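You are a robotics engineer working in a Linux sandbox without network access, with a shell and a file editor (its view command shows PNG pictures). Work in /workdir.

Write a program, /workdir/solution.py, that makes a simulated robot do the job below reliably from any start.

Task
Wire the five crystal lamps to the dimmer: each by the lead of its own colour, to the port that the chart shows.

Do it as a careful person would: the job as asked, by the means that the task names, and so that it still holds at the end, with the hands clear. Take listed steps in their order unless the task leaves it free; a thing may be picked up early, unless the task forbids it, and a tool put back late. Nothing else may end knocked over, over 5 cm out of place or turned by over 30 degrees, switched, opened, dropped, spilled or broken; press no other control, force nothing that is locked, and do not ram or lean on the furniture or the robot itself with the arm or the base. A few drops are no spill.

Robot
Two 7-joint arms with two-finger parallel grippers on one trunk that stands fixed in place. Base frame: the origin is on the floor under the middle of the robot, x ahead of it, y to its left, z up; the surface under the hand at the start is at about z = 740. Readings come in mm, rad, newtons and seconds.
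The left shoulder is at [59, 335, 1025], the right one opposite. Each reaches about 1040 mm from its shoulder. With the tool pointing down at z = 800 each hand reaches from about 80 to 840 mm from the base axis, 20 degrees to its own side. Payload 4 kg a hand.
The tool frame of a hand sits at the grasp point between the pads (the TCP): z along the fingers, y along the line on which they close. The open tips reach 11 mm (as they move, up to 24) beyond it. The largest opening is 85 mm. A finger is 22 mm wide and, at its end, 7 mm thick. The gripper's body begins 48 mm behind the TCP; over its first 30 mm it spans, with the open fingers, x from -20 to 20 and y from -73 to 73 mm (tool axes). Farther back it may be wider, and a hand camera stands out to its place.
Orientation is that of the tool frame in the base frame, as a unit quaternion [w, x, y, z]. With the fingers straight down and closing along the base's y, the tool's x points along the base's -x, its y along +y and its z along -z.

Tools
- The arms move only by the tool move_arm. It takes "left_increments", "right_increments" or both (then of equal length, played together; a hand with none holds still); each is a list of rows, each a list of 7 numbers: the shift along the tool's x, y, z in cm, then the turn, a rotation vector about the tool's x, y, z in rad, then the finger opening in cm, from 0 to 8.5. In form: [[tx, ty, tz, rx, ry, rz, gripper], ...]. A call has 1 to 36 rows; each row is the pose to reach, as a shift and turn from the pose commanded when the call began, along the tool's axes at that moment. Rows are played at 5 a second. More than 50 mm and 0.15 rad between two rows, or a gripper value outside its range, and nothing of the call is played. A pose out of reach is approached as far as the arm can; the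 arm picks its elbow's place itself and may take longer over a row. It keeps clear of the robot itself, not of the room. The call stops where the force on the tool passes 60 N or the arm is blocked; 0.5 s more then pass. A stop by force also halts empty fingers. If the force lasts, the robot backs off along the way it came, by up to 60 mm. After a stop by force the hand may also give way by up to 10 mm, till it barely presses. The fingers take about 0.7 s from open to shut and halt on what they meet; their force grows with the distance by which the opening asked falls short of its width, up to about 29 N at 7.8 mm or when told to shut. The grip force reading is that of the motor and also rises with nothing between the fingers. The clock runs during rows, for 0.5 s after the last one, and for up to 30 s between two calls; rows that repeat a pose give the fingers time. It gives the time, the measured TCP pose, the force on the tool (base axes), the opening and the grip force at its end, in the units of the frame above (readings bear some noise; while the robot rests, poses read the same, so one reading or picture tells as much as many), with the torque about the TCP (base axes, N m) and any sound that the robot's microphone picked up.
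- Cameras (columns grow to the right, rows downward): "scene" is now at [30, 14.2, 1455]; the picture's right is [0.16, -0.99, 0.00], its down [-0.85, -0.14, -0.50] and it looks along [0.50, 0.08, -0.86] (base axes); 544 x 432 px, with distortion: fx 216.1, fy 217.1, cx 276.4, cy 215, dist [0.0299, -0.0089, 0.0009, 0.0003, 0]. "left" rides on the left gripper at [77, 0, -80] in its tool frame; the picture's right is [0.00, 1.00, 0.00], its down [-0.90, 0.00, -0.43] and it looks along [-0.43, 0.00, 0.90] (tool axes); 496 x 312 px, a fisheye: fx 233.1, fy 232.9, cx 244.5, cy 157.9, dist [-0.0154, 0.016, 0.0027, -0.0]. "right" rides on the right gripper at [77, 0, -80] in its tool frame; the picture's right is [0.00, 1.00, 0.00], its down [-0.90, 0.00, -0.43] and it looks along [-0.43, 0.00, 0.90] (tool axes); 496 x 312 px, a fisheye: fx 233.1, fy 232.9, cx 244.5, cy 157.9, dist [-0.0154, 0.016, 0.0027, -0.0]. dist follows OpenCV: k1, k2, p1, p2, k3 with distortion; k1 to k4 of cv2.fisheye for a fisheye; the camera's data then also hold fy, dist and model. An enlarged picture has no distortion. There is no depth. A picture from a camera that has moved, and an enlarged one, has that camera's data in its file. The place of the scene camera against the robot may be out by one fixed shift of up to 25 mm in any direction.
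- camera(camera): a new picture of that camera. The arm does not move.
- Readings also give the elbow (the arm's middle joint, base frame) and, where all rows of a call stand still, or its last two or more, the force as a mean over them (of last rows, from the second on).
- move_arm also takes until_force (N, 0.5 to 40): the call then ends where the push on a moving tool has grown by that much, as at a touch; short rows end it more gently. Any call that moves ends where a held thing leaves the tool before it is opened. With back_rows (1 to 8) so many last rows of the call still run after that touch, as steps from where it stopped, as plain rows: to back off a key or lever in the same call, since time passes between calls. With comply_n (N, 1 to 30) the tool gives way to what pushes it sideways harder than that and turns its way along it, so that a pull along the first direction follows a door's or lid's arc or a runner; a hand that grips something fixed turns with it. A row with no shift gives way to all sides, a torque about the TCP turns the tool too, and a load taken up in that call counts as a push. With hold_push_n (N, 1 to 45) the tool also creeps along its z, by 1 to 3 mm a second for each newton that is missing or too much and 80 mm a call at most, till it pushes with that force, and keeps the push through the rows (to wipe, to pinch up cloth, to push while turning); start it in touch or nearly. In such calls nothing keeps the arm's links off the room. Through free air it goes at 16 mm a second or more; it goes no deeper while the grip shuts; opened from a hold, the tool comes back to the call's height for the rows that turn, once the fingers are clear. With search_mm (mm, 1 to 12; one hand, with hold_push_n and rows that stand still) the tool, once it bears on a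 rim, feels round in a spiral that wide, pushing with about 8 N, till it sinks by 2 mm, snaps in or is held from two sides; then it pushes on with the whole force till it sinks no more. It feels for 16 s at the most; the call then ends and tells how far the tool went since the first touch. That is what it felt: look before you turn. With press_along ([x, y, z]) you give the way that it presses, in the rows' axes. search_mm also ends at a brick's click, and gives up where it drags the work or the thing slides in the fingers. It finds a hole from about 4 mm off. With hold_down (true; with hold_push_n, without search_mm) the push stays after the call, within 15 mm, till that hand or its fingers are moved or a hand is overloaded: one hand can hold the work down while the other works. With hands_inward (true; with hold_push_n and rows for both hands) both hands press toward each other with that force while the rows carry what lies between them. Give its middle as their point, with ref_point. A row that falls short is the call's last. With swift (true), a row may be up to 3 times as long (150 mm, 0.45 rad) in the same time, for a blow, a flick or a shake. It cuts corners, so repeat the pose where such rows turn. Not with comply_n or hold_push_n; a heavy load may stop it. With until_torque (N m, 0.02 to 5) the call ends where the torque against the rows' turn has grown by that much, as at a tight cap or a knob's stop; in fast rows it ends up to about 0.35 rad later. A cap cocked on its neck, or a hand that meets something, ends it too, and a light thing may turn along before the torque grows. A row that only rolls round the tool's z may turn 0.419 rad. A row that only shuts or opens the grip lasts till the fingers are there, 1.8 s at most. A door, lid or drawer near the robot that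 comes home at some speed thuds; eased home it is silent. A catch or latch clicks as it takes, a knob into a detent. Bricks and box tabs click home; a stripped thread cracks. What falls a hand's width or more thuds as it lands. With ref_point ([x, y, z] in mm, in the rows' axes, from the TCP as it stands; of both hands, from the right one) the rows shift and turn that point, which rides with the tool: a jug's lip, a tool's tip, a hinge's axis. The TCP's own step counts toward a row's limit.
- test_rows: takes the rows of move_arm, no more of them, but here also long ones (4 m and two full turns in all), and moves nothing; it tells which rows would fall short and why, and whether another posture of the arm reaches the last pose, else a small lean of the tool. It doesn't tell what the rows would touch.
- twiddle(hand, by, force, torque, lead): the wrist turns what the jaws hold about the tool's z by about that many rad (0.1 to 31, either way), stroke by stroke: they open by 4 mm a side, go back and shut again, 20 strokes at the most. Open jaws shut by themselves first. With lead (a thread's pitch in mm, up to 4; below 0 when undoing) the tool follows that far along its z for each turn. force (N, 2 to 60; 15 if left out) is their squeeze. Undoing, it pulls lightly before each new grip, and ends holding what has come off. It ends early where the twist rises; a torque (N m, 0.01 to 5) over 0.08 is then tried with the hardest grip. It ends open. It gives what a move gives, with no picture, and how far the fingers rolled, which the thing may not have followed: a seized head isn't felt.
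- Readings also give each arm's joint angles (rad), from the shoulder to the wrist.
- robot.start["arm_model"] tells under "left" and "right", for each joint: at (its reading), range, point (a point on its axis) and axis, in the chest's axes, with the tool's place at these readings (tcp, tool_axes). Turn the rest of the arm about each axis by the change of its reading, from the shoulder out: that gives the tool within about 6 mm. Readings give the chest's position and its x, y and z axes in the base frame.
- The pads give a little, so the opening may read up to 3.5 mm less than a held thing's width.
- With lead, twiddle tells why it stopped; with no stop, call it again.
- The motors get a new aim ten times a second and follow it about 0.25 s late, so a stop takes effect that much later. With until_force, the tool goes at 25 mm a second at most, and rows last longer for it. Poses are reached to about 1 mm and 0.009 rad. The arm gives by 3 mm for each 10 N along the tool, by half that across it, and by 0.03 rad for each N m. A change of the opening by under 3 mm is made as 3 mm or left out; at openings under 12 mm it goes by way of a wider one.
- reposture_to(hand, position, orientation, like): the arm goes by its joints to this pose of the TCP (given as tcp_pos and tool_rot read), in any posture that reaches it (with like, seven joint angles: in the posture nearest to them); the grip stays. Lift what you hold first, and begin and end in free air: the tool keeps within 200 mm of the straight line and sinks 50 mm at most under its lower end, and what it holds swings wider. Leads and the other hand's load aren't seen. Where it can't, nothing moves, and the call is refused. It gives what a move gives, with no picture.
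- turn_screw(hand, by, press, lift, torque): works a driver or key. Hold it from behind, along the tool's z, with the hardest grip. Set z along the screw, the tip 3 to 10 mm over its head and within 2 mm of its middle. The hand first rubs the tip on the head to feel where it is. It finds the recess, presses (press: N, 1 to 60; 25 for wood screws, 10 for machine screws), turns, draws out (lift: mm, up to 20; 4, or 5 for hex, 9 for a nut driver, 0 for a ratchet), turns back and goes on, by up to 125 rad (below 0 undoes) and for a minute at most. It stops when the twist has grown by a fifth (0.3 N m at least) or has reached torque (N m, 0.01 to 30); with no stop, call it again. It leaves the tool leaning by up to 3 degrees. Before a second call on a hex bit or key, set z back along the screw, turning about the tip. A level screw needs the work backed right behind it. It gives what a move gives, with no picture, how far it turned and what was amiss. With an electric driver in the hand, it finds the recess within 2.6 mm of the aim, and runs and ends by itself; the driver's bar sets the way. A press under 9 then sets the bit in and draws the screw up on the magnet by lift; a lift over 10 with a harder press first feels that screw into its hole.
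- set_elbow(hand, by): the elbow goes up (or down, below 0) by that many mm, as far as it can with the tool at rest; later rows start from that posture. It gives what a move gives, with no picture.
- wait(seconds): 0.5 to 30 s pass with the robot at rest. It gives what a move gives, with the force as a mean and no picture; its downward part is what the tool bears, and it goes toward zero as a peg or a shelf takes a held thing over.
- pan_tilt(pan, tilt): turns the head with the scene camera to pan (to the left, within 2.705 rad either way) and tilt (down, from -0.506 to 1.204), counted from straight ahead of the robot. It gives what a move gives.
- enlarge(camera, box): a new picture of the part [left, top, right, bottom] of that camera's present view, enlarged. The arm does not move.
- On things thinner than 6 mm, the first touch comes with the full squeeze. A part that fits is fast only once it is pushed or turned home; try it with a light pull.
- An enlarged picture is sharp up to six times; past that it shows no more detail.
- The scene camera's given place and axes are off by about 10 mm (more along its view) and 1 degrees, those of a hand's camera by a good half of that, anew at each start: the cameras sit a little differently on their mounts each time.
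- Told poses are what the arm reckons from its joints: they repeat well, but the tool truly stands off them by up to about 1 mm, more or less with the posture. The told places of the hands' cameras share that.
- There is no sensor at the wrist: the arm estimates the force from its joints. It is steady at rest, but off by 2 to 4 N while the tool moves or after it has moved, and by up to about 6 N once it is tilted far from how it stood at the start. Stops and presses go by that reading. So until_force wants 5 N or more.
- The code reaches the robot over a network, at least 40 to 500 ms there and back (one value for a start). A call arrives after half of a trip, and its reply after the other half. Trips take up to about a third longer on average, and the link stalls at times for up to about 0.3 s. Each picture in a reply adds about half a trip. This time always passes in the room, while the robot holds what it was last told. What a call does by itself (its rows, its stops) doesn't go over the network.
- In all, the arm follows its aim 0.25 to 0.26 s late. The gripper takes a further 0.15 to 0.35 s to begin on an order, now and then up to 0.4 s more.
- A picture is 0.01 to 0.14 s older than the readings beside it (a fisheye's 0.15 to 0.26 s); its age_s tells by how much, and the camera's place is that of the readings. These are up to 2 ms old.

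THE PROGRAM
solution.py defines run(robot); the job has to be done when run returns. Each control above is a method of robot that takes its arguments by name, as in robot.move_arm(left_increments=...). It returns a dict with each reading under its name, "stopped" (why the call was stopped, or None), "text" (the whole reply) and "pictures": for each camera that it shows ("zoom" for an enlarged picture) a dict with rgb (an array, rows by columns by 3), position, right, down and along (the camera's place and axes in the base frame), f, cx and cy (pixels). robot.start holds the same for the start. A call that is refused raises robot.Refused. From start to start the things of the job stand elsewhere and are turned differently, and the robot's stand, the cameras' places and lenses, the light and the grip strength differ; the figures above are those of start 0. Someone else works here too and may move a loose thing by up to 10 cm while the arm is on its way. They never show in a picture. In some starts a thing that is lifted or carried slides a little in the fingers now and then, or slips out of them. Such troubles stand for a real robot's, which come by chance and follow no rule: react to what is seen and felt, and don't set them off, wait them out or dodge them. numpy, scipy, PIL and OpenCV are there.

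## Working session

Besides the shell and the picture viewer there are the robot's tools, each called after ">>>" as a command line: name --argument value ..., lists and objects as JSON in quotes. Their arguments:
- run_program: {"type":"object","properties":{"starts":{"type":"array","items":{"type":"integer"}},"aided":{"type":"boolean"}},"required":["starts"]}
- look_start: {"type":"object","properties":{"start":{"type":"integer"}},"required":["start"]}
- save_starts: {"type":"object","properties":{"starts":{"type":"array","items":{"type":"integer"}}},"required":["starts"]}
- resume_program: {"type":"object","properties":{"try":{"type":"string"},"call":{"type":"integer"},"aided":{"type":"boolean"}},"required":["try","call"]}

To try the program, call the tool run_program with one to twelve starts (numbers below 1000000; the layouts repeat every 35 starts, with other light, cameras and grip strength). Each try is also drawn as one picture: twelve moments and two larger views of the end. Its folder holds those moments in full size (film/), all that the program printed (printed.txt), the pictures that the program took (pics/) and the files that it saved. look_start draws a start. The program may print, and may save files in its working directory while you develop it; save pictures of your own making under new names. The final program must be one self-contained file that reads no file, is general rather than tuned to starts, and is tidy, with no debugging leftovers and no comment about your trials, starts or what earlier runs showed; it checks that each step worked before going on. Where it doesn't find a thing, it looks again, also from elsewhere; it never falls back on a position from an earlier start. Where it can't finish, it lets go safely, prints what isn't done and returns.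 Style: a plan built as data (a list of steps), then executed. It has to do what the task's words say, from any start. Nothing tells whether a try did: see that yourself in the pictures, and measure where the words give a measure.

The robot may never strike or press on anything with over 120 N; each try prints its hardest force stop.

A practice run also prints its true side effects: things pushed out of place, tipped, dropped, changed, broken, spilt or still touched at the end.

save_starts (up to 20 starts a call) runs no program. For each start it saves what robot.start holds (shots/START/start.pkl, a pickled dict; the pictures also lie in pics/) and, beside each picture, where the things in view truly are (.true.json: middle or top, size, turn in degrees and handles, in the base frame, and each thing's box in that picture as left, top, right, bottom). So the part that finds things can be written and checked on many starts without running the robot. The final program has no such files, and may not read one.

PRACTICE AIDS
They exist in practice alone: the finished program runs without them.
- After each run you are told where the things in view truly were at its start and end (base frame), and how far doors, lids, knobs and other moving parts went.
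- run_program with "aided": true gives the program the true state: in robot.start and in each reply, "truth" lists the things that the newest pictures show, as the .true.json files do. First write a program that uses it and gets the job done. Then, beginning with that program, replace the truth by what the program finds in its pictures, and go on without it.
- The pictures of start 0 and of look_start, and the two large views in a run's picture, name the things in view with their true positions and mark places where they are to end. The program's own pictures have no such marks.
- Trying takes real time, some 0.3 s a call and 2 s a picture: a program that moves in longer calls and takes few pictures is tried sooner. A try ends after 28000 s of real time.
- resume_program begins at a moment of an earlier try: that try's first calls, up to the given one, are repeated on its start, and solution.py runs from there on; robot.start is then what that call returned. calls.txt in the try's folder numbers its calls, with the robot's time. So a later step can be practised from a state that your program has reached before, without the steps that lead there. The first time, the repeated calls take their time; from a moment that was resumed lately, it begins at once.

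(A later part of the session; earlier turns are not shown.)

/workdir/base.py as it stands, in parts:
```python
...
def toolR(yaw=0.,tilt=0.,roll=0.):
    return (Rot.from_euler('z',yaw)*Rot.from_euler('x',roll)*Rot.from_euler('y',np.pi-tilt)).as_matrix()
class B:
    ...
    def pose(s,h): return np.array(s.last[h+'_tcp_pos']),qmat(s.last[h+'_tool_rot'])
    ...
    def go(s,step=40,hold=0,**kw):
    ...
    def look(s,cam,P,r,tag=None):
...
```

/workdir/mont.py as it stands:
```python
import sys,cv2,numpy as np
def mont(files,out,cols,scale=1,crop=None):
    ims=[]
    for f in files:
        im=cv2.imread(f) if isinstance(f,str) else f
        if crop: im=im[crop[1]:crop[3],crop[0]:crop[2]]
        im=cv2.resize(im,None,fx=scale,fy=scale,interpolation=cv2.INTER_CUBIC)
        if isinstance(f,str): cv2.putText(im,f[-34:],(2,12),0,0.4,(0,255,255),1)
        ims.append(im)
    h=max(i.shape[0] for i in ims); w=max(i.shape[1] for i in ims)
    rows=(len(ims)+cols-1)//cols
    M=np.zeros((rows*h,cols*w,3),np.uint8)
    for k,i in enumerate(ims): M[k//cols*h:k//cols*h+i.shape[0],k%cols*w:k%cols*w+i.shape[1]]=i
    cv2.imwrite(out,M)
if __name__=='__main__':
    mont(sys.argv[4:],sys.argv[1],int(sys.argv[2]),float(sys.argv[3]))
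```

View /workdir/v/a.png

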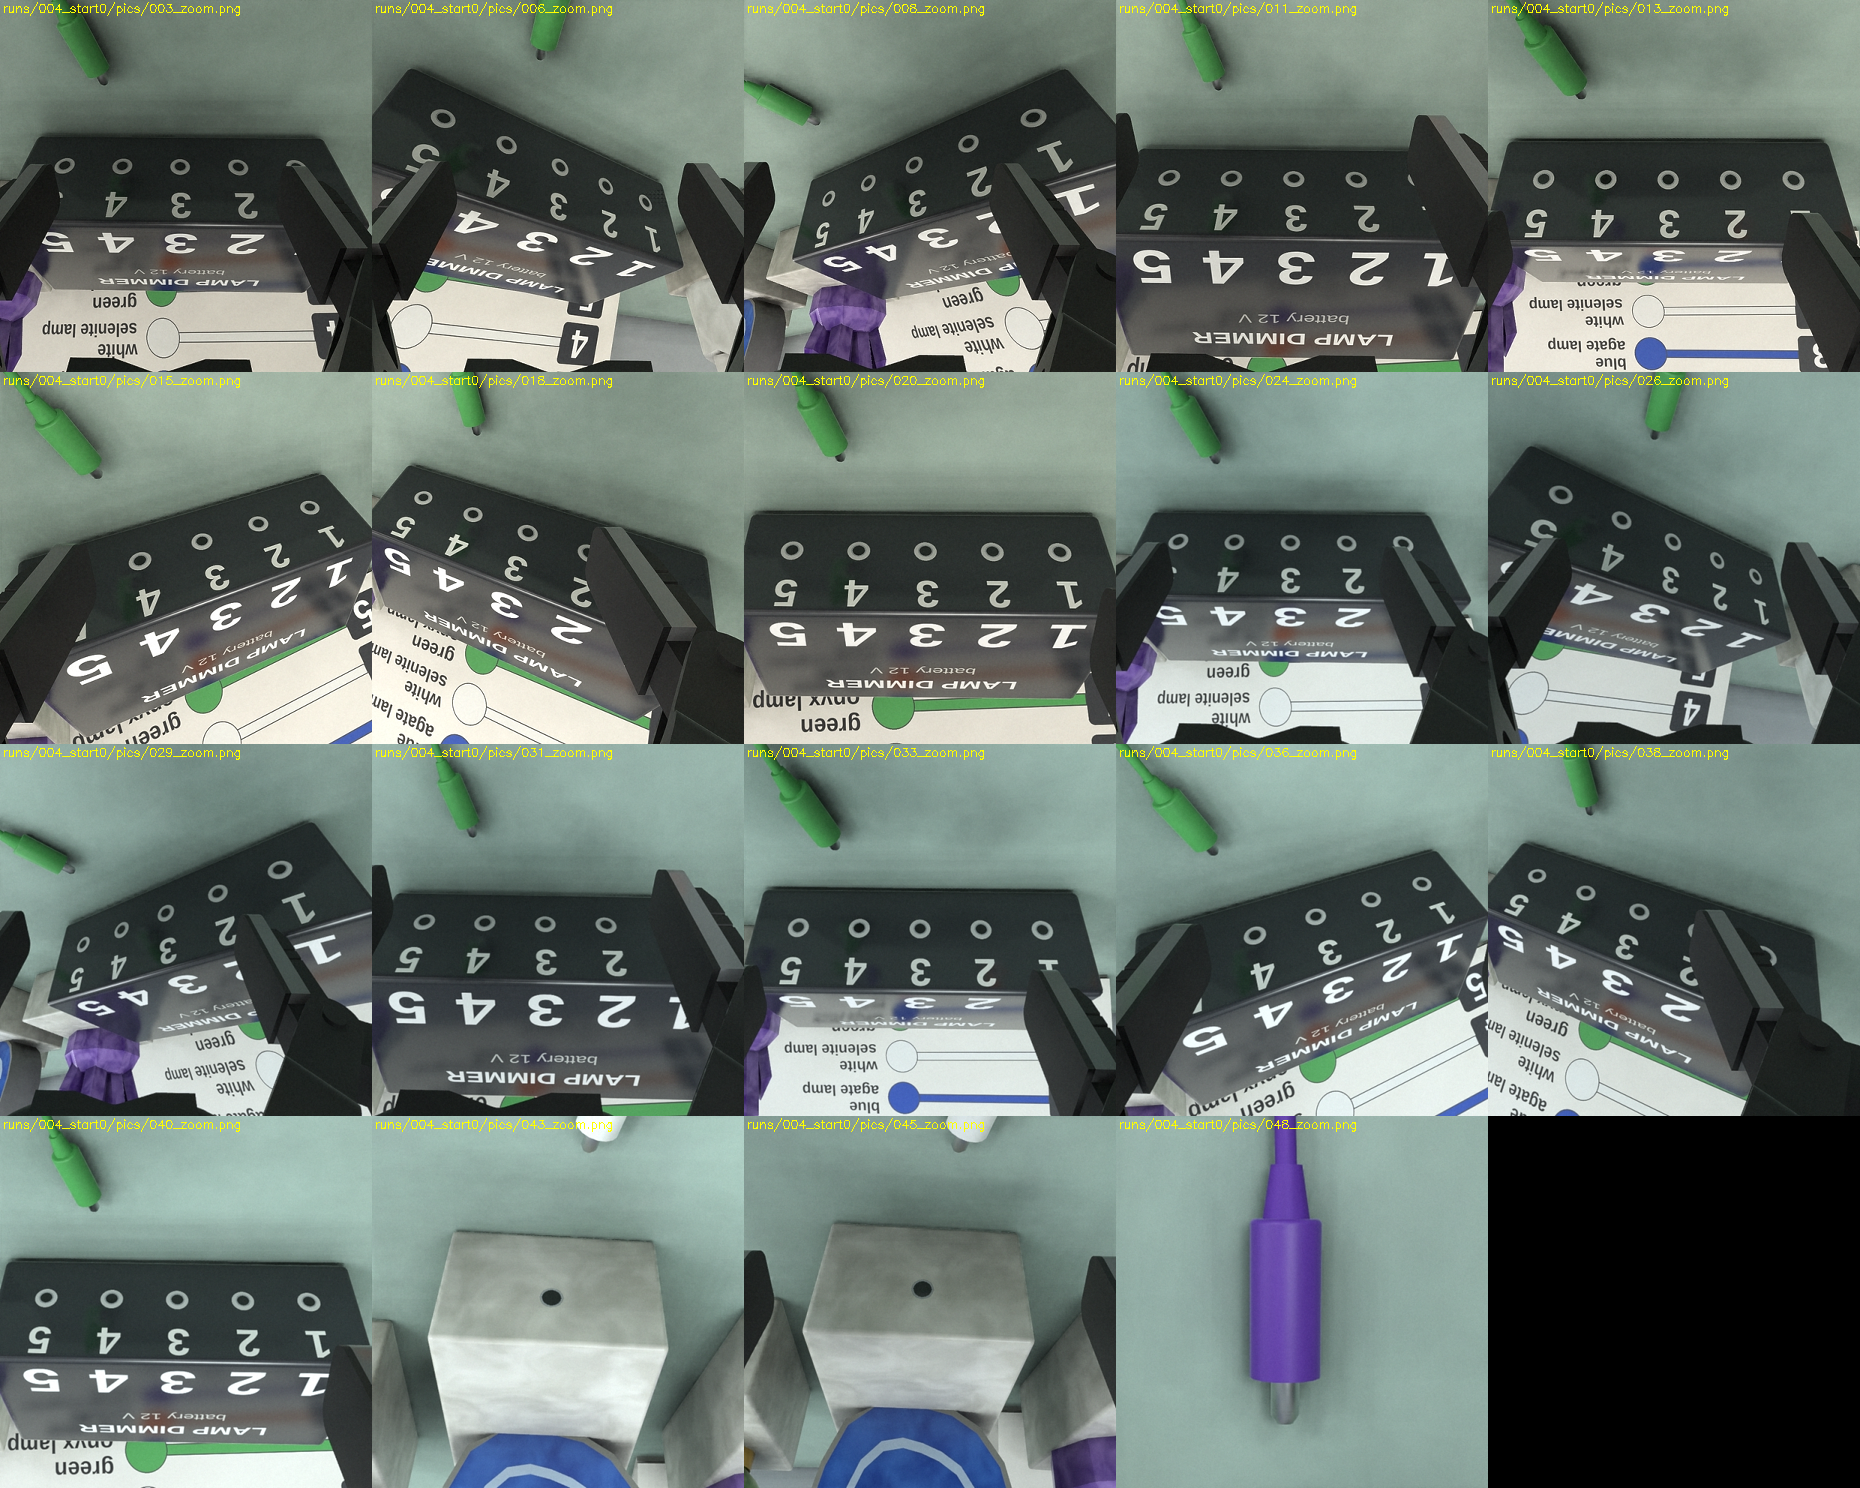

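```bash
cd /workdir; cat > cal1.py <<'E'
from base import *
from scipy.optimize import least_squares
import glob
def cam(z,d=np.zeros(6)):
    R=np.array([z['right'],z['down'],z['along']]).T
    return z['position']+R@d[:3],R@Rot.from_rotvec(d[3:]).as_matrix()
def proj(z,P,d=np.zeros(6)):
    p,R=cam(z,d); v=(np.asarray(P,float)-p)@R
    return v[...,:2]/v[...,2:]*z['f']+[z['cx'],z['cy']]
def back(z,uv,Z,d):
    p,R=cam(z,d); r=R@np.array([(uv[0]-z['cx'])/z['f'],(uv[1]-z['cy'])/z['f'],1]); return p+r*(Z-p[2])/r[2]
def rings(z):
    g=cv2.GaussianBlur(cv2.cvtColor(z['rgb'],cv2.COLOR_RGB2GRAY),(0,0),.7)
    m=(g>85).astype(np.uint8)
    cs,hi=cv2.findContours(m,cv2.RETR_CCOMP,cv2.CHAIN_APPROX_NONE); out=[]
    for c,h in zip(cs,hi[0]):
        if h[3]<0 and h[2]>=0 and 30<len(c)<150:
            e=cv2.fitEllipse(c); 
            if abs(cv2.contourArea(c)/(np.pi/4*e[1][0]*e[1][1])-1)<.03 and cv2.contourArea(cs[h[2]])>.2*cv2.contourArea(c): out.append(e)
    return out
Z=[pickle.load(open(f,'rb')) for f in sorted(glob.glob('runs/004_start0/z*.pkl'))]
def ports(x): return np.array([x[:3]+np.array([-np.sin(x[3]),np.cos(x[3]),0])*x[4]*(2-k) for k in range(5)])
D={}
for h in('left','right'):
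    x0=np.array([605,39,765,-.14,36]+[0]*6); obs=[]
    for t,c,box,z,l in Z:
        if c!=h or t!='cal': continue
        z=z['pictures']['zoom']; pr=proj(z,ports(x0))
        for e in rings(z):
            dd=np.linalg.norm(pr-e[0],axis=1); k=dd.argmin()
            if dd[k]<32: obs.append((z,k,np.array(e[0]),e[1]))
    f=lambda x:np.concatenate([proj(z,ports(x)[k],x[5:])-u for z,k,u,_ in obs])
    s=least_squares(f,x0,loss='soft_l1'); print(h,len(obs),s.x.round(4),f(s.x).std(),np.abs(f(s.x)).max())
    print(np.sqrt(np.diag(np.linalg.inv(s.jac.T@s.jac))).round(4)*f(s.x).std())
    D[h]=s.x[5:]
    z,k,u,e=obs[-3]; print(e, max(e)*((ports(s.x)[k]-z['position'])@z['along'])/z['f'])
d=D['right']
z=Z[-1][3]['pictures']['zoom']; im=z['rgb']
for uv,Zz in [((225,410),747),((225,354),747),((225,138),747),((225,65),747),((178,250),747),((273,250),747),((207,380),747),((245,380),747),((197,134),747),((258,134),747),((209,66),747),((248,66),747),((213,20),747),((241,20),747)]: print(uv,back(z,uv,Zz,d).round(1))
for i in(-3,-2):
    z=Z[i][3]['pictures']['zoom']; g=cv2.cvtColor(z['rgb'],cv2.COLOR_RGB2GRAY)
    n,lab,st,ce=cv2.connectedComponentsWithStats((g<75).astype(np.uint8))
    for k in range(1,n):
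        if 100<st[k,4]<900 and abs(ce[k][0]-240)<30: print(st[k],[back(z,ce[k],Zz,d).round(1) for Zz in(762,764,766,768,770)],z['f'])
z=Z[-3][3]['pictures']['zoom']
for uv,Zz in [((110,153),740),((374,167),740),((75,296),790),((393,311),790),((75,296),796),((393,311),796)]: print(back(z,uv,Zz,d).round(1))
E
python3 cal1.py
```

```text
left 35 [ 6.060744e+02  3.831710e+01  7.694286e+02 -1.461000e-01  3.631420e+01
  2.223900e+00  5.571100e+00  8.984000e+00  5.100000e-03 -8.300000e-03
 -3.800000e-03] 0.5394765208652139 1.5415645230308428
[0.20489318 0.21438797 0.45402344 0.00275133 0.16222059 0.30458844
 0.4916789  0.5308449  0.0012408  0.00107895 0.00188817]
(24.2033634185791, 29.5867862701416) 12.4316527694362
right 35 [ 6.064488e+02  3.868810e+01  7.697974e+02 -1.380000e-01  3.621440e+01
  4.599900e+00  1.378000e+00  4.251100e+00 -3.100000e-03 -7.500000e-03
 -1.620000e-02] 0.6398833918866546 1.84960654516766
[0.25992063 0.22786248 0.58971653 0.00351936 0.21461689 0.40677387
 0.6480739  0.72517985 0.00134376 0.00153572 0.0021756 ]
(24.625946044921875, 30.09160614013672) 12.612417286996482
(225, 410) [486.5 -80.5 747. ]
(225, 354) [478.6 -82.9 747. ]
(225, 138) [448.9 -91.8 747. ]
(225, 65) [439.2 -94.6 747. ]
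(178, 250) [466.  -93.6 747. ]
(273, 250) [462.1 -80.6 747. ]
(207, 380) [483.  -84.3 747. ]
(245, 380) [481.4 -79.  747. ]
(197, 134) [449.5 -95.7 747. ]
(258, 134) [447.  -87.5 747. ]
(209, 66) [440.  -96.8 747. ]
(248, 66) [438.4 -91.5 747. ]
(213, 20) [433.8 -98.  747. ]
(241, 20) [432.6 -94.3 747. ]
[227 232  25  20 382] [array([ 599.2, -254.6,  762. ]), array([ 596.5, -254.4,  764. ]), array([ 593.7, -254.3,  766. ]), array([ 591. , -254.1,  768. ]), array([ 588.3, -254. ,  770. ])] 716.2
[207 145  44   6 106] [array([ 563.8, -254.7,  762. ]), array([ 561.4, -254.5,  764. ]), array([ 559. , -254.3,  766. ]), array([ 556.6, -254.1,  768. ]), array([ 554.2, -253.8,  770. ])] 546.2
[226 220  25  21 400] [array([ 602.4, -253.8,  762. ]), array([ 599.1, -253.6,  764. ]), array([ 595.9, -253.4,  766. ]), array([ 592.6, -253.2,  768. ]), array([ 589.4, -253. ,  770. ])] 546.2
[ 587.7 -292.5  740. ]
[ 591.9 -216.   740. ]
[ 583.  -291.1  790. ]
[ 587.3 -216.7  790. ]
[ 573.4 -288.1  796. ]
[ 577.4 -218.6  796. ]
```

```bash
cd /workdir; cat > e3.py <<'E'
def show(r,h,t): print(t,r['time_s'],r['stopped'],r[h+'_tcp_pos'],r[h+'_force'],r[h+'_gripper_width'],r[h+'_grasp_force'],[l for l in r['text'].split('\n') if not l.startswith(('left','right','chest','head','time'))])
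def tr(r,n): print([(t['name'],t['centre'],t.get('yaw'),t.get('tilt')) for t in r['truth'] if n in t['name'] or 'lamp' in t['name']])
def run(robot):
    b=B(robot); h='left'
    b.go(left=([540,170,820],toolR(),30),right=([400,-400,1000],toolR(),85))
    b.scene=robot.camera(camera='scene')['pictures']['scene']
    for g,t in((30,0),(14,0),(14,.26),(30,.26)):
        b.go(left=([540,170,774],toolR(0,t),g),hold=3)
        r=b.go(left=([540,170,750],None,g),step=2,until_force=6); show(r,h,f'touch {g} {t}')
    b.go(left=([540,170,800],None,30))
    yaw=np.radians(-19); a=np.array([np.cos(yaw),np.sin(yaw),0]); C=np.array([459,140,747.]); R=toolR(yaw,.26)
    p=C-4*a-R[:,2]*19.7
    b.go(left=(p+[0,0,40],R,30)); b.look(h,C,45,'pre')
    r=b.go(left=(p,R,30),hold=1); show(r,h,'down'); b.look(h,C,35,'down')
    r=b.go(left=(p,R,0)); show(r,h,'shut'); b.look(h,C,35,'shut')
    r=b.go(left=(p+[0,0,60],R,0)); show(r,h,'up'); tr(b.look(h,C+[0,0,60],35,'up'),'orange')
    yaw=-.142; a=np.array([np.cos(yaw),np.sin(yaw),0]); R=toolR(yaw,.26); S=np.array([606.2,38.5,770])+36*np.array([-a[1],a[0],0])
    p=S-29*a-R[:,2]*19.7
    r=b.go(left=(p-15*a+[0,0,40],R,0))
    r=b.go(left=(p-10*a,R,0),hold=1); show(r,h,'front'); tr(b.look(h,S-25*a,40,'front'),'orange'); b.look('scene',[500,100,750],200)
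    r=b.go(left=(p-2*a,R,0),hold=1); show(r,h,'front'); b.look(h,S-15*a,30,'front')
    for k in range(0,16,2):
        r=b.go(left=(p+k*a,R,0),hold=2); show(r,h,f'push {k}')
        if abs(r['left_force'][0])>30: break
    tr(b.look(h,S-15*a,30,'in'),'orange')
    r=b.go(left=(None,R,28),hold=2);show(r,h,'open')
    r=b.go(left=(p+[0,0,60],R,28)); tr(b.look(h,S-15*a,50,'after'),'orange')
    b.go(left=([400,400,1000],toolR(),85)); b.look('scene',[500,100,750],200)
E
cat base.py e3.py > solution.py
```

```text
(no output)
```

>>> run_program --starts '[0]' --aided true

```text
start 0: the program ran to its end; ended at 43 s after 39 calls; force stops 0; side effects: none; picture: runs/005_start0/film.png
truly, at the start (base frame, mm): orange lead middle [346.0, 239.0, 743.0]; orange plug middle [484.0, 248.0, 747.0], turned -111.0 degrees; orange plug middle [459.0, 140.0, 747.0], turned -109.0 degrees; white lead middle [374.0, -249.0, 743.0]; white plug middle [519.0, -234.0, 747.0], turned -108.0 degrees; white plug middle [483.0, -345.0, 747.0], turned -108.0 degrees; purple lead middle [319.0, -78.0, 742.0]; purple plug middle [429.0, 16.0, 747.0], turned -74.0 degrees; purple plug middle [462.0, -87.0, 747.0], turned -74.0 degrees; blue lead middle [398.0, 357.0, 744.0]; blue plug middle [539.0, 410.0, 747.0], turned -91.0 degrees; blue plug middle [522.0, 296.0, 747.0], turned -90.0 degrees; green lead middle [408.0, -81.0, 743.0]; green plug middle [530.0, -2.0, 747.0], turned -81.0 degrees; green plug middle [548.0, -117.0, 747.0], turned -81.0 degrees; selenite lamp middle [659.0, 248.0, 840.0], turned -85.0 degrees
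truly, at the end (base frame, mm): orange lead middle [426.0, 179.0, 749.0]; orange plug middle [501.0, 258.0, 747.0], turned -107.0 degrees; orange plug middle [595.0, 76.0, 770.0], turned -98.0 degrees; white lead middle [374.0, -249.0, 743.0]; white plug middle [519.0, -234.0, 747.0], turned -108.0 degrees; white plug middle [483.0, -345.0, 747.0], turned -108.0 degrees; purple lead middle [319.0, -78.0, 742.0]; purple plug middle [429.0, 16.0, 747.0], turned -74.0 degrees; purple plug middle [462.0, -87.0, 747.0], turned -74.0 degrees; blue lead middle [404.0, 337.0, 744.0]; blue plug middle [539.0, 410.0, 747.0], turned -88.0 degrees; blue plug middle [530.0, 299.0, 747.0], turned -84.0 degrees; green lead middle [408.0, -81.0, 743.0]; green plug middle [530.0, -2.0, 747.0], turned -81.0 degrees; green plug middle [548.0, -117.0, 747.0], turned -81.0 degrees; thumb nut middle [382.0, -585.0, 756.0], turned -90.0 degrees
the tool changed by as much as was asked; the commanded pose now lies on the row's line, as far along as the tool got [538.6, 169.8, 766.1] [0.2, 2.5, 1.6] 14.5 0.0 ["stopped in row 5 (left hand): the force on the tool changed by as much as was asked; the commanded pose now lies on the row's line, as far along as the tool got"]
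touch 30 0.26 17.5 stopped in row 7 (left hand): the force on the tool changed by as much as was asked; the commanded pose now lies on the row's line, as far along as the tool got [540.9, 169.9, 765.5] [0.2, 1.3, 1.5] 30.4 0.0 ["stopped in row 7 (left hand): the force on the tool changed by as much as was asked; the commanded pose now lies on the row's line, as far along as the tool got"]
down 20.5 None [450.0, 143.4, 766.3] [-0.4, 1.2, 0.1] 30.4 0.0 []
shut 21.8 None [450.2, 143.4, 766.5] [0.4, 1.3, 2.6] 13.6 28.0 []
up 22.8 None [449.5, 143.1, 825.8] [0.6, 1.8, -0.6] 13.6 28.8 []
[('orange lead', [348.0, 238.0, 758.0], None, None), ('orange plug', [484.0, 249.0, 747.0], -112.0, 90), ('orange plug', [458.0, 140.0, 806.0], -109.0, 90), ('lamp dimmer', [660.0, 31.0, 774.0], -98.0, 0)]
front 25.6 None [567.2, 80.4, 788.6] [0.3, 0.4, -0.3] 13.6 28.6 []
[('orange lead', [415.0, 181.0, 748.0], None, None), ('orange plug', [501.0, 257.0, 747.0], -106.0, 88), ('orange plug', [576.0, 80.0, 769.0], -98.0, 90), ('lamp dimmer', [660.0, 31.0, 774.0], -98.0, 0)]
front 26.8 None [575.1, 79.7, 788.7] [-0.9, 1.3, -0.2] 13.6 28.9 []
push 0 28.1 None [577.4, 78.9, 788.9] [0.5, 0.4, -1.5] 13.6 29.0 []
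push 2 29.3 None [578.7, 79.0, 788.5] [-2.9, 1.5, -0.4] 13.6 28.6 []
push 4 30.4 None [578.9, 78.8, 788.8] [-3.8, 2.8, -0.2] 13.6 29.1 []
push 6 31.6 None [579.4, 78.3, 789.1] [-6.9, 1.8, 1.1] 13.6 29.1 []
push 8 32.7 None [580.9, 77.9, 789.4] [-6.1, 2.6, 0.6] 13.6 29.0 []
push 10 33.9 None [581.8, 77.9, 789.4] [-9.0, 3.4, 1.1] 13.6 28.6 []
push 12 35.1 None [582.5, 77.7, 789.4] [-11.4, 3.0, 1.5] 13.6 28.6 []
push 14 36.2 None [585.5, 77.1, 789.4] [-9.0, 2.1, 1.5] 13.6 28.6 ['heard: snap']
[('orange lead', [426.0, 179.0, 749.0], None, None), ('orange plug', [501.0, 258.0, 747.0], -107.0, 88), ('orange plug', [595.0, 76.0, 770.0], -98.0, 90), ('lamp dimmer', [660.0, 31.0, 774.0], -98.0, 0)]
open 38.5 None [585.5, 77.1, 789.5] [0.4, 0.7, -1.3] 28.4 0.1 []
[('orange lead', [426.0, 179.0, 749.0], None, None), ('orange plug', [501.0, 258.0, 747.0], -107.0, 88), ('orange plug', [595.0, 76.0, 770.0], -98.0, 90), ('lamp dimmer', [660.0, 31.0, 774.0], -98.0, 0)]
```

```bash
cd /workdir; head -4 runs/005_start0/printed.txt | cut -c 1-260; python3 mont.py v/a.png 4 0.9 runs/005_start0/pics/*_zoom.png
```

```text
touch 30 0 6.5 stopped in row 9 (left hand): the force on the tool changed by as much as was asked; the commanded pose now lies on the row's line, as far along as the tool got [540.3, 170.2, 763.3] [-0.5, 1.7, 1.5] 30.4 0.5 ["stopped in row 9 (left hand): the 
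touch 14 0 10.2 stopped in row 8 (left hand): the force on the tool changed by as much as was asked; the commanded pose now lies on the row's line, as far along as the tool got [540.5, 169.8, 764.1] [-0.5, 1.9, 1.4] 14.5 0.0 ["stopped in row 8 (left hand): the
touch 14 0.26 14.1 stopped in row 5 (left hand): the force on the tool changed by as much as was asked; the commanded pose now lies on the row's line, as far along as the tool got [538.6, 169.8, 766.1] [0.2, 2.5, 1.6] 14.5 0.0 ["stopped in row 5 (left hand): t
touch 30 0.26 17.5 stopped in row 7 (left hand): the force on the tool changed by as much as was asked; the commanded pose now lies on the row's line, as far along as the tool got [540.9, 169.9, 765.5] [0.2, 1.3, 1.5] 30.4 0.0 ["stopped in row 7 (left hand): t
```

View /workdir/v/a.png

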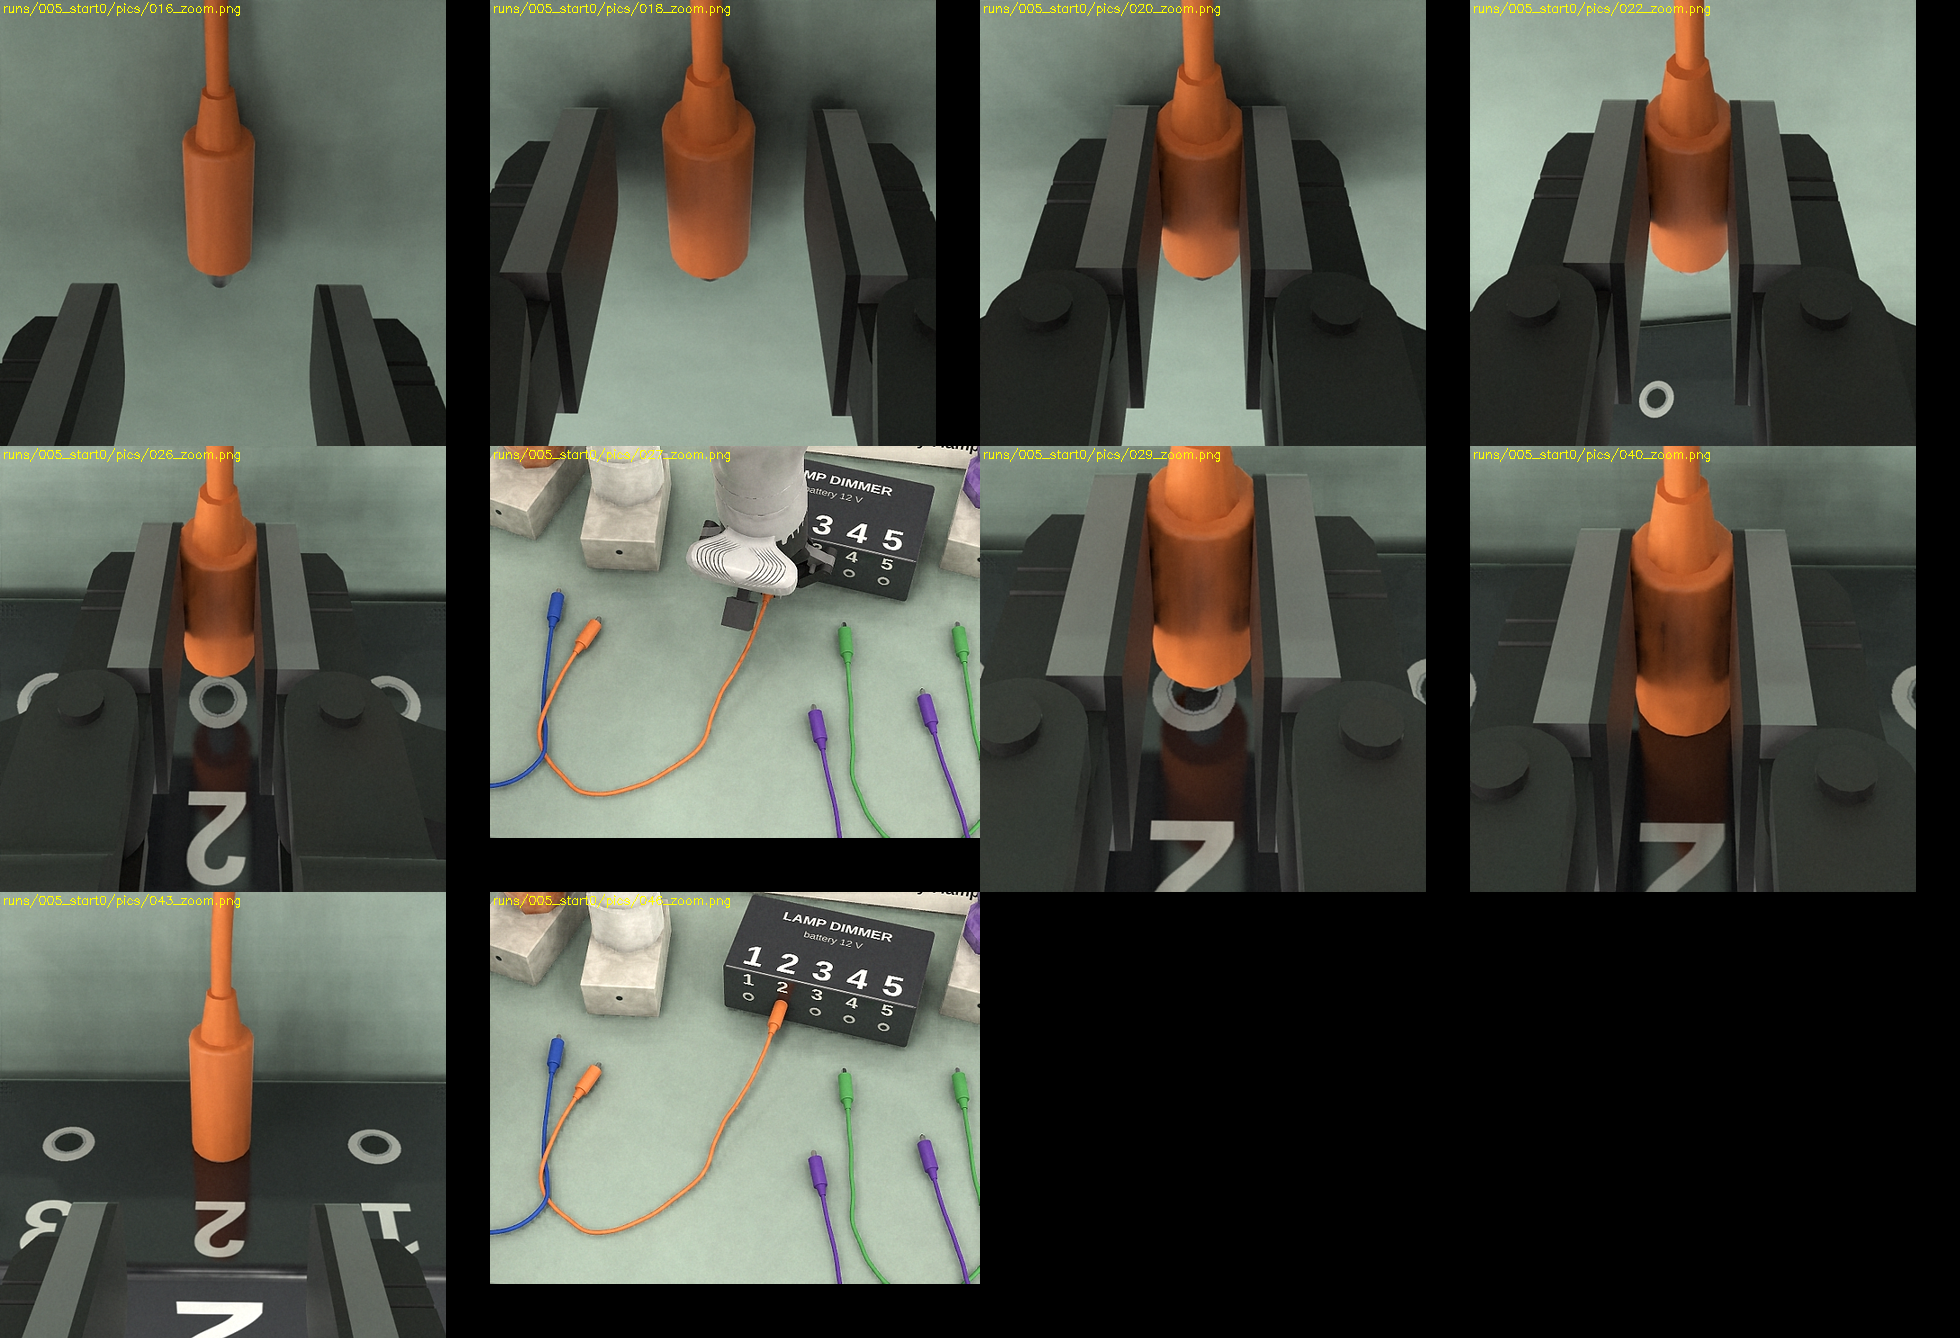

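```bash
cd /workdir; cat > e4.py <<'E'
def show(r,h,t): print(t,r['time_s'],str(r['stopped'])[:60],r[h+'_tcp_pos'],r[h+'_force'],r[h+'_gripper_width'],r[h+'_grasp_force'],[l for l in r['text'].split('\n') if not l.startswith(('left','right','chest','head','time'))])
def tr(r,n): print([(t['name'],t['centre'],t.get('yaw'),t.get('tilt'),t.get('size')) for t in r['truth'] if n+' plug' in t['name'] or 'lamp' in t['name']]); return r
def run(robot):
    b=B(robot); h='left'
    b.r.start['pictures']={**robot.camera(camera='left')['pictures'],**robot.camera(camera='scene')['pictures']}
    b.scene=b.r.start['pictures']['scene']
    b.go(left=([570,370,830],toolR(0,.26),85))
    r=tr(b.look(h,[620,370,770],70,'lamp'),'orange')
    L=[t for t in r['truth'] if 'salt' in t['name']][0]
    yaw=np.radians(-17); a=np.array([np.cos(yaw),np.sin(yaw),0]); C=np.array([501,258,747.]); R=toolR(yaw,.17)
    p=C-3*a-R[:,2]*19.3
    b.go(left=(p+[0,0,40],R,30))
    r=b.go(left=(p,R,30),hold=1); show(r,h,'down')
    r=b.go(left=(p,R,0)); show(r,h,'shut')
    r=b.go(left=(p+[0,0,60],R,0)); show(r,h,'up')
    yaw=np.radians(L['yaw']+90); a=np.array([np.cos(yaw),np.sin(yaw),0]); n=np.array([-a[1],a[0],0]);R=toolR(yaw,.17); S=np.array(L['centre'])-65*a; S[2]=770
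    p=S-28*a-R[:,2]*19.3
    r=b.go(left=(p-15*a+[0,0,40],R,0))
    r=b.go(left=(p-10*a,R,0),hold=1); show(r,h,'front'); tr(b.look(h,S-25*a,40,'front'),'orange')
    for off in (6,3.5,2,1,0):
        b.cmd[h]=b.pose(h); r=b.go(left=(p-4*a+off*n,R,0),hold=1); show(r,h,f'front {off}')
        r=b.go(left=(p+16*a+off*n,R,0),step=2,until_force=20); show(r,h,'push'); tr(b.look(h,S-15*a,30,'in'),'orange')
        if 'snap' in r['text']: break
    for k in range(8):
        r=b.go(left=(b.cmd[h][0]-1.5*a,R,0),hold=2); show(r,h,'pull')
    tr(b.look(h,S-15*a,30,'in'),'orange')
    b.cmd[h]=b.pose(h); r=b.go(left=(p-4*a+[0,0,3],R,0),hold=1); show(r,h,'front')
    r=robot.move_arm(left_increments=[[0]*7]*5,hold_push_n=20,search_mm=5,press_along=list(map(float,R.T@a))); show(r,h,'search'); b.last=r;b.cmd[h]=b.pose(h)
    tr(b.look(h,S-15*a,30,'in'),'orange')
    r=b.go(left=(b.cmd[h][0]+20*a,R,0),step=2,until_force=38); show(r,h,'shove'); tr(b.look(h,S-15*a,30,'in'),'orange')
    r=b.go(left=(None,R,28),hold=2);show(r,h,'open')
    r=b.go(left=(p+[0,0,60],R,28)); tr(b.look(h,S-15*a,50,'after'),'orange')
    b.go(left=([400,400,1000],toolR(),85)); b.look('scene',[500,200,750],250)
E
cat base.py e4.py > solution.py
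```

```text
(no output)
```

>>> resume_program --try "005_start0" --call 39 --aided true

```text
start 0: the program ran to its end; ended at 107 s after 45 calls; force stops 0; side effects: none; picture: runs/006_start0/film.png
truly, at the start (base frame, mm): orange lead middle [346.0, 239.0, 743.0]; orange plug middle [484.0, 248.0, 747.0], turned -111.0 degrees; orange plug middle [459.0, 140.0, 747.0], turned -109.0 degrees; white lead middle [374.0, -249.0, 743.0]; white plug middle [519.0, -234.0, 747.0], turned -108.0 degrees; white plug middle [483.0, -345.0, 747.0], turned -108.0 degrees; purple lead middle [319.0, -78.0, 742.0]; purple plug middle [429.0, 16.0, 747.0], turned -74.0 degrees; purple plug middle [462.0, -87.0, 747.0], turned -74.0 degrees; blue lead middle [398.0, 357.0, 744.0]; blue plug middle [539.0, 410.0, 747.0], turned -91.0 degrees; blue plug middle [522.0, 296.0, 747.0], turned -90.0 degrees; green lead middle [408.0, -81.0, 743.0]; green plug middle [530.0, -2.0, 747.0], turned -81.0 degrees; green plug middle [548.0, -117.0, 747.0], turned -81.0 degrees; selenite lamp middle [659.0, 248.0, 840.0], turned -85.0 degrees
truly, at the end (base frame, mm): orange lead middle [497.0, 245.0, 752.0]; orange plug middle [617.0, 381.0, 770.0], turned -105.0 degrees; orange plug middle [595.0, 77.0, 770.0], turned -99.0 degrees; white lead middle [374.0, -249.0, 743.0]; white plug middle [519.0, -234.0, 747.0], turned -108.0 degrees; white plug middle [483.0, -345.0, 747.0], turned -108.0 degrees; purple lead middle [319.0, -78.0, 742.0]; purple plug middle [429.0, 16.0, 747.0], turned -74.0 degrees; purple plug middle [462.0, -87.0, 747.0], turned -74.0 degrees; blue lead middle [418.0, 329.0, 743.0]; blue plug middle [538.0, 410.0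, 747.0], turned -83.0 degrees; blue plug middle [557.0, 303.0, 747.0], turned -77.0 degrees; green lead middle [408.0, -81.0, 743.0]; green plug middle [530.0, -2.0, 747.0], turned -81.0 degrees; green plug middle [548.0, -117.0, 747.0], turned -81.0 degrees; thumb nut middle [382.0, -585.0, 756.0], turned -90.0 degrees
 -105.0, 89, [14.0, 14.0, 50.0]), ('orange plug', [595.0, 76.0, 770.0], -99.0, 91, [14.0, 14.0, 50.0]), ('salt lamp', [692.0, 366.0, 835.0], -105.0, 0, [83.0, 130.0, 190.0])]
front 0 69.3 None [604.5, 390.6, 788.4] [2.6, 1.5, -4.4] 13.6 28.9 []
push 71.5 stopped in row 8 (left hand): the force on the tool changed  [606.9, 389.5, 788.5] [1.6, -0.7, -2.6] 13.6 29.0 ["stopped in row 8 (left hand): the force on the tool changed by as much as was asked; the commanded pose now lies on the row's line, as far along as the tool got"]
[('orange plug', [612.0, 389.0, 770.0], -105.0, 90, [14.0, 14.0, 50.0]), ('orange plug', [595.0, 76.0, 770.0], -99.0, 91, [14.0, 14.0, 50.0]), ('salt lamp', [692.0, 366.0, 835.0], -105.0, 0, [83.0, 130.0, 190.0])]
pull 72.8 None [606.8, 389.7, 788.4] [3.3, -0.1, -6.0] 13.6 29.0 []
pull 74.0 None [606.7, 389.6, 788.4] [7.0, 0.2, -7.9] 13.6 28.8 []
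pull 75.1 None [606.7, 389.7, 788.3] [9.2, -0.7, -8.8] 13.6 28.8 []
pull 76.3 None [606.6, 389.7, 788.3] [11.2, -0.5, -9.4] 13.6 28.4 []
pull 77.5 None [604.5, 389.9, 788.6] [14.5, -2.5, -7.7] 13.6 28.6 []
pull 78.7 None [603.8, 390.2, 788.5] [15.3, -3.0, -9.7] 13.6 29.2 []
pull 79.8 None [602.3, 390.1, 788.4] [13.8, -3.0, -6.9] 13.6 28.0 []
pull 81.0 None [598.6, 391.5, 788.5] [9.8, -2.0, -6.8] 13.6 29.0 []
[('orange plug', [604.0, 390.0, 770.0], -105.0, 90, [14.0, 14.0, 50.0]), ('orange plug', [595.0, 77.0, 770.0], -99.0, 91, [14.0, 14.0, 50.0]), ('salt lamp', [685.0, 368.0, 835.0], -104.0, 0, [83.0, 130.0, 190.0])]
front 82.1 None [593.5, 393.3, 789.3] [8.1, -0.9, -9.1] 13.6 29.0 []
search 99.3 None [594.4, 386.2, 789.0] [-7.8, 5.9, -5.1] 13.6 28.8 ['the left tool went since the first touch: [0.4, -6.7, -0.9]']
[('orange plug', [599.0, 384.0, 770.0], -105.0, 89, [14.0, 14.0, 50.0]), ('orange plug', [595.0, 77.0, 770.0], -99.0, 91, [14.0, 14.0, 50.0]), ('salt lamp', [679.0, 365.0, 835.0], -101.0, 0, [83.0, 130.0, 190.0])]
shove 102.0 None [612.2, 381.1, 788.7] [-11.0, 3.9, -4.9] 13.6 28.5 ['heard: snap']
[('orange plug', [617.0, 380.0, 770.0], -105.0, 90, [14.0, 14.0, 50.0]), ('orange plug', [595.0, 77.0, 770.0], -99.0, 91, [14.0, 14.0, 50.0]), ('salt lamp', [696.0, 361.0, 835.0], -102.0, 0, [83.0, 130.0, 190.0])]
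open 103.7 None [616.7, 377.7, 792.5] [-5.3, 0.8, -1.0] 28.1 0.1 []
[('orange plug', [617.0, 381.0, 770.0], -105.0, 90, [14.0, 14.0, 50.0]), ('orange plug', [595.0, 77.0, 770.0], -99.0, 91, [14.0, 14.0, 50.0]), ('salt lamp', [696.0, 362.0, 835.0], -102.0, 0, [83.0, 130.0, 190.0])]
```

```bash
cd /workdir; cut -c 1-230 runs/006_start0/printed.txt; python3 mont.py v/a.png 4 0.9 runs/006_start0/pics/*_zoom.png; ls runs/006_start0/pics/
```

```text
[('orange plug', [501.0, 258.0, 747.0], -107.0, 88, [14.0, 14.0, 50.0]), ('orange plug', [595.0, 76.0, 770.0], -98.0, 90, [14.0, 14.0, 50.0]), ('salt lamp', [692.0, 366.0, 835.0], -105.0, 0, [83.0, 130.0, 190.0])]
down 48.2 None [496.3, 259.2, 766.0] [0.1, 1.0, 1.3] 29.9 0.0 []
shut 49.5 None [496.3, 259.3, 766.2] [-0.1, 0.8, 0.9] 13.6 28.6 []
up 51.3 None [495.3, 258.8, 825.4] [-0.5, 2.0, -0.7] 13.6 28.3 []
front 54.1 None [588.8, 392.8, 788.4] [0.1, 1.6, -0.7] 13.6 28.9 []
[('orange plug', [595.0, 392.0, 770.0], -105.0, 88, [14.0, 14.0, 50.0]), ('orange plug', [595.0, 76.0, 770.0], -98.0, 90, [14.0, 14.0, 50.0]), ('salt lamp', [692.0, 366.0, 835.0], -105.0, 0, [83.0, 130.0, 190.0])]
front 6 55.2 None [597.5, 397.4, 788.9] [-0.7, 2.8, -1.7] 13.6 28.6 []
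push 57.6 stopped in row 9 (left hand): the force on the tool changed  [602.0, 396.9, 789.2] [-2.6, 0.5, 0.9] 13.6 29.3 ["stopped in row 9 (left hand): the force on the tool changed by as much as was asked; the commanded pose now 
[('orange plug', [607.0, 396.0, 770.0], -105.0, 88, [14.0, 14.0, 50.0]), ('orange plug', [595.0, 76.0, 770.0], -99.0, 90, [14.0, 14.0, 50.0]), ('salt lamp', [692.0, 366.0, 835.0], -105.0, 0, [83.0, 130.0, 190.0])]
front 3.5 58.6 None [596.5, 394.8, 788.6] [0.5, 3.5, -2.2] 13.6 28.2 []
push 61.0 stopped in row 9 (left hand): the force on the tool changed  [601.3, 393.1, 788.3] [-1.9, 1.6, 0.3] 13.6 28.7 ["stopped in row 9 (left hand): the force on the tool changed by as much as was asked; the commanded pose now 
[('orange plug', [607.0, 392.0, 770.0], -105.0, 88, [14.0, 14.0, 50.0]), ('orange plug', [595.0, 76.0, 770.0], -99.0, 90, [14.0, 14.0, 50.0]), ('salt lamp', [692.0, 366.0, 835.0], -105.0, 0, [83.0, 130.0, 190.0])]
front 2 62.0 None [597.1, 394.7, 789.2] [0.1, 2.7, -1.0] 13.6 28.4 []
push 64.5 stopped in row 10 (left hand): the force on the tool changed [604.4, 390.7, 788.9] [2.3, 1.1, 1.1] 13.6 29.0 ["stopped in row 10 (left hand): the force on the tool changed by as much as was asked; the commanded pose now 
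[('orange plug', [609.0, 390.0, 770.0], -105.0, 89, [14.0, 14.0, 50.0]), ('orange plug', [595.0, 76.0, 770.0], -99.0, 90, [14.0, 14.0, 50.0]), ('salt lamp', [692.0, 366.0, 835.0], -105.0, 0, [83.0, 130.0, 190.0])]
front 1 65.6 None [594.0, 394.3, 789.8] [0.0, 3.3, -1.3] 13.6 28.7 []
push 68.2 None [605.2, 390.4, 789.0] [-16.4, 3.1, 3.3] 13.6 28.6 []
[('orange plug', [610.0, 389.0, 770.0], -105.0, 89, [14.0, 14.0, 50.0]), ('orange plug', [595.0, 76.0, 770.0], -99.0, 91, [14.0, 14.0, 50.0]), ('salt lamp', [692.0, 366.0, 835.0], -105.0, 0, [83.0, 130.0, 190.0])]
front 0 69.3 None [604.5, 390.6, 788.4] [2.6, 1.5, -4.4] 13.6 28.9 []
push 71.5 stopped in row 8 (left hand): the force on the tool changed  [606.9, 389.5, 788.5] [1.6, -0.7, -2.6] 13.6 29.0 ["stopped in row 8 (left hand): the force on the tool changed by as much as was asked; the commanded pose now
[('orange plug', [612.0, 389.0, 770.0], -105.0, 90, [14.0, 14.0, 50.0]), ('orange plug', [595.0, 76.0, 770.0], -99.0, 91, [14.0, 14.0, 50.0]), ('salt lamp', [692.0, 366.0, 835.0], -105.0, 0, [83.0, 130.0, 190.0])]
pull 72.8 None [606.8, 389.7, 788.4] [3.3, -0.1, -6.0] 13.6 29.0 []
pull 74.0 None [606.7, 389.6, 788.4] [7.0, 0.2, -7.9] 13.6 28.8 []
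pull 75.1 None [606.7, 389.7, 788.3] [9.2, -0.7, -8.8] 13.6 28.8 []
pull 76.3 None [606.6, 389.7, 788.3] [11.2, -0.5, -9.4] 13.6 28.4 []
pull 77.5 None [604.5, 389.9, 788.6] [14.5, -2.5, -7.7] 13.6 28.6 []
pull 78.7 None [603.8, 390.2, 788.5] [15.3, -3.0, -9.7] 13.6 29.2 []
pull 79.8 None [602.3, 390.1, 788.4] [13.8, -3.0, -6.9] 13.6 28.0 []
pull 81.0 None [598.6, 391.5, 788.5] [9.8, -2.0, -6.8] 13.6 29.0 []
[('orange plug', [604.0, 390.0, 770.0], -105.0, 90, [14.0, 14.0, 50.0]), ('orange plug', [595.0, 77.0, 770.0], -99.0, 91, [14.0, 14.0, 50.0]), ('salt lamp', [685.0, 368.0, 835.0], -104.0, 0, [83.0, 130.0, 190.0])]
front 82.1 None [593.5, 393.3, 789.3] [8.1, -0.9, -9.1] 13.6 29.0 []
search 99.3 None [594.4, 386.2, 789.0] [-7.8, 5.9, -5.1] 13.6 28.8 ['the left tool went since the first touch: [0.4, -6.7, -0.9]']
[('orange plug', [599.0, 384.0, 770.0], -105.0, 89, [14.0, 14.0, 50.0]), ('orange plug', [595.0, 77.0, 770.0], -99.0, 91, [14.0, 14.0, 50.0]), ('salt lamp', [679.0, 365.0, 835.0], -101.0, 0, [83.0, 130.0, 190.0])]
shove 102.0 None [612.2, 381.1, 788.7] [-11.0, 3.9, -4.9] 13.6 28.5 ['heard: snap']
[('orange plug', [617.0, 380.0, 770.0], -105.0, 90, [14.0, 14.0, 50.0]), ('orange plug', [595.0, 77.0, 770.0], -99.0, 91, [14.0, 14.0, 50.0]), ('salt lamp', [696.0, 361.0, 835.0], -102.0, 0, [83.0, 130.0, 190.0])]
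open 103.7 None [616.7, 377.7, 792.5] [-5.3, 0.8, -1.0] 28.1 0.1 []
[('orange plug', [617.0, 381.0, 770.0], -105.0, 90, [14.0, 14.0, 50.0]), ('orange plug', [595.0, 77.0, 770.0], -99.0, 91, [14.0, 14.0, 50.0]), ('salt lamp', [696.0, 362.0, 835.0], -102.0, 0, [83.0, 130.0, 190.0])]
047_zoom.json
047_zoom.png
048_left.json
048_left.png
049_scene.json
049_scene.png
051_zoom.json
051_zoom.png
060_zoom.json
060_zoom.png
063_zoom.json
063_zoom.png
067_zoom.json
067_zoom.png
070_zoom.json
070_zoom.png
074_zoom.json
074_zoom.png
077_zoom.json
077_zoom.png
088_zoom.json
088_zoom.png
092_zoom.json
092_zoom.png
094_zoom.json
094_zoom.png
098_zoom.json
098_zoom.png
100_zoom.json
100_zoom.png
```

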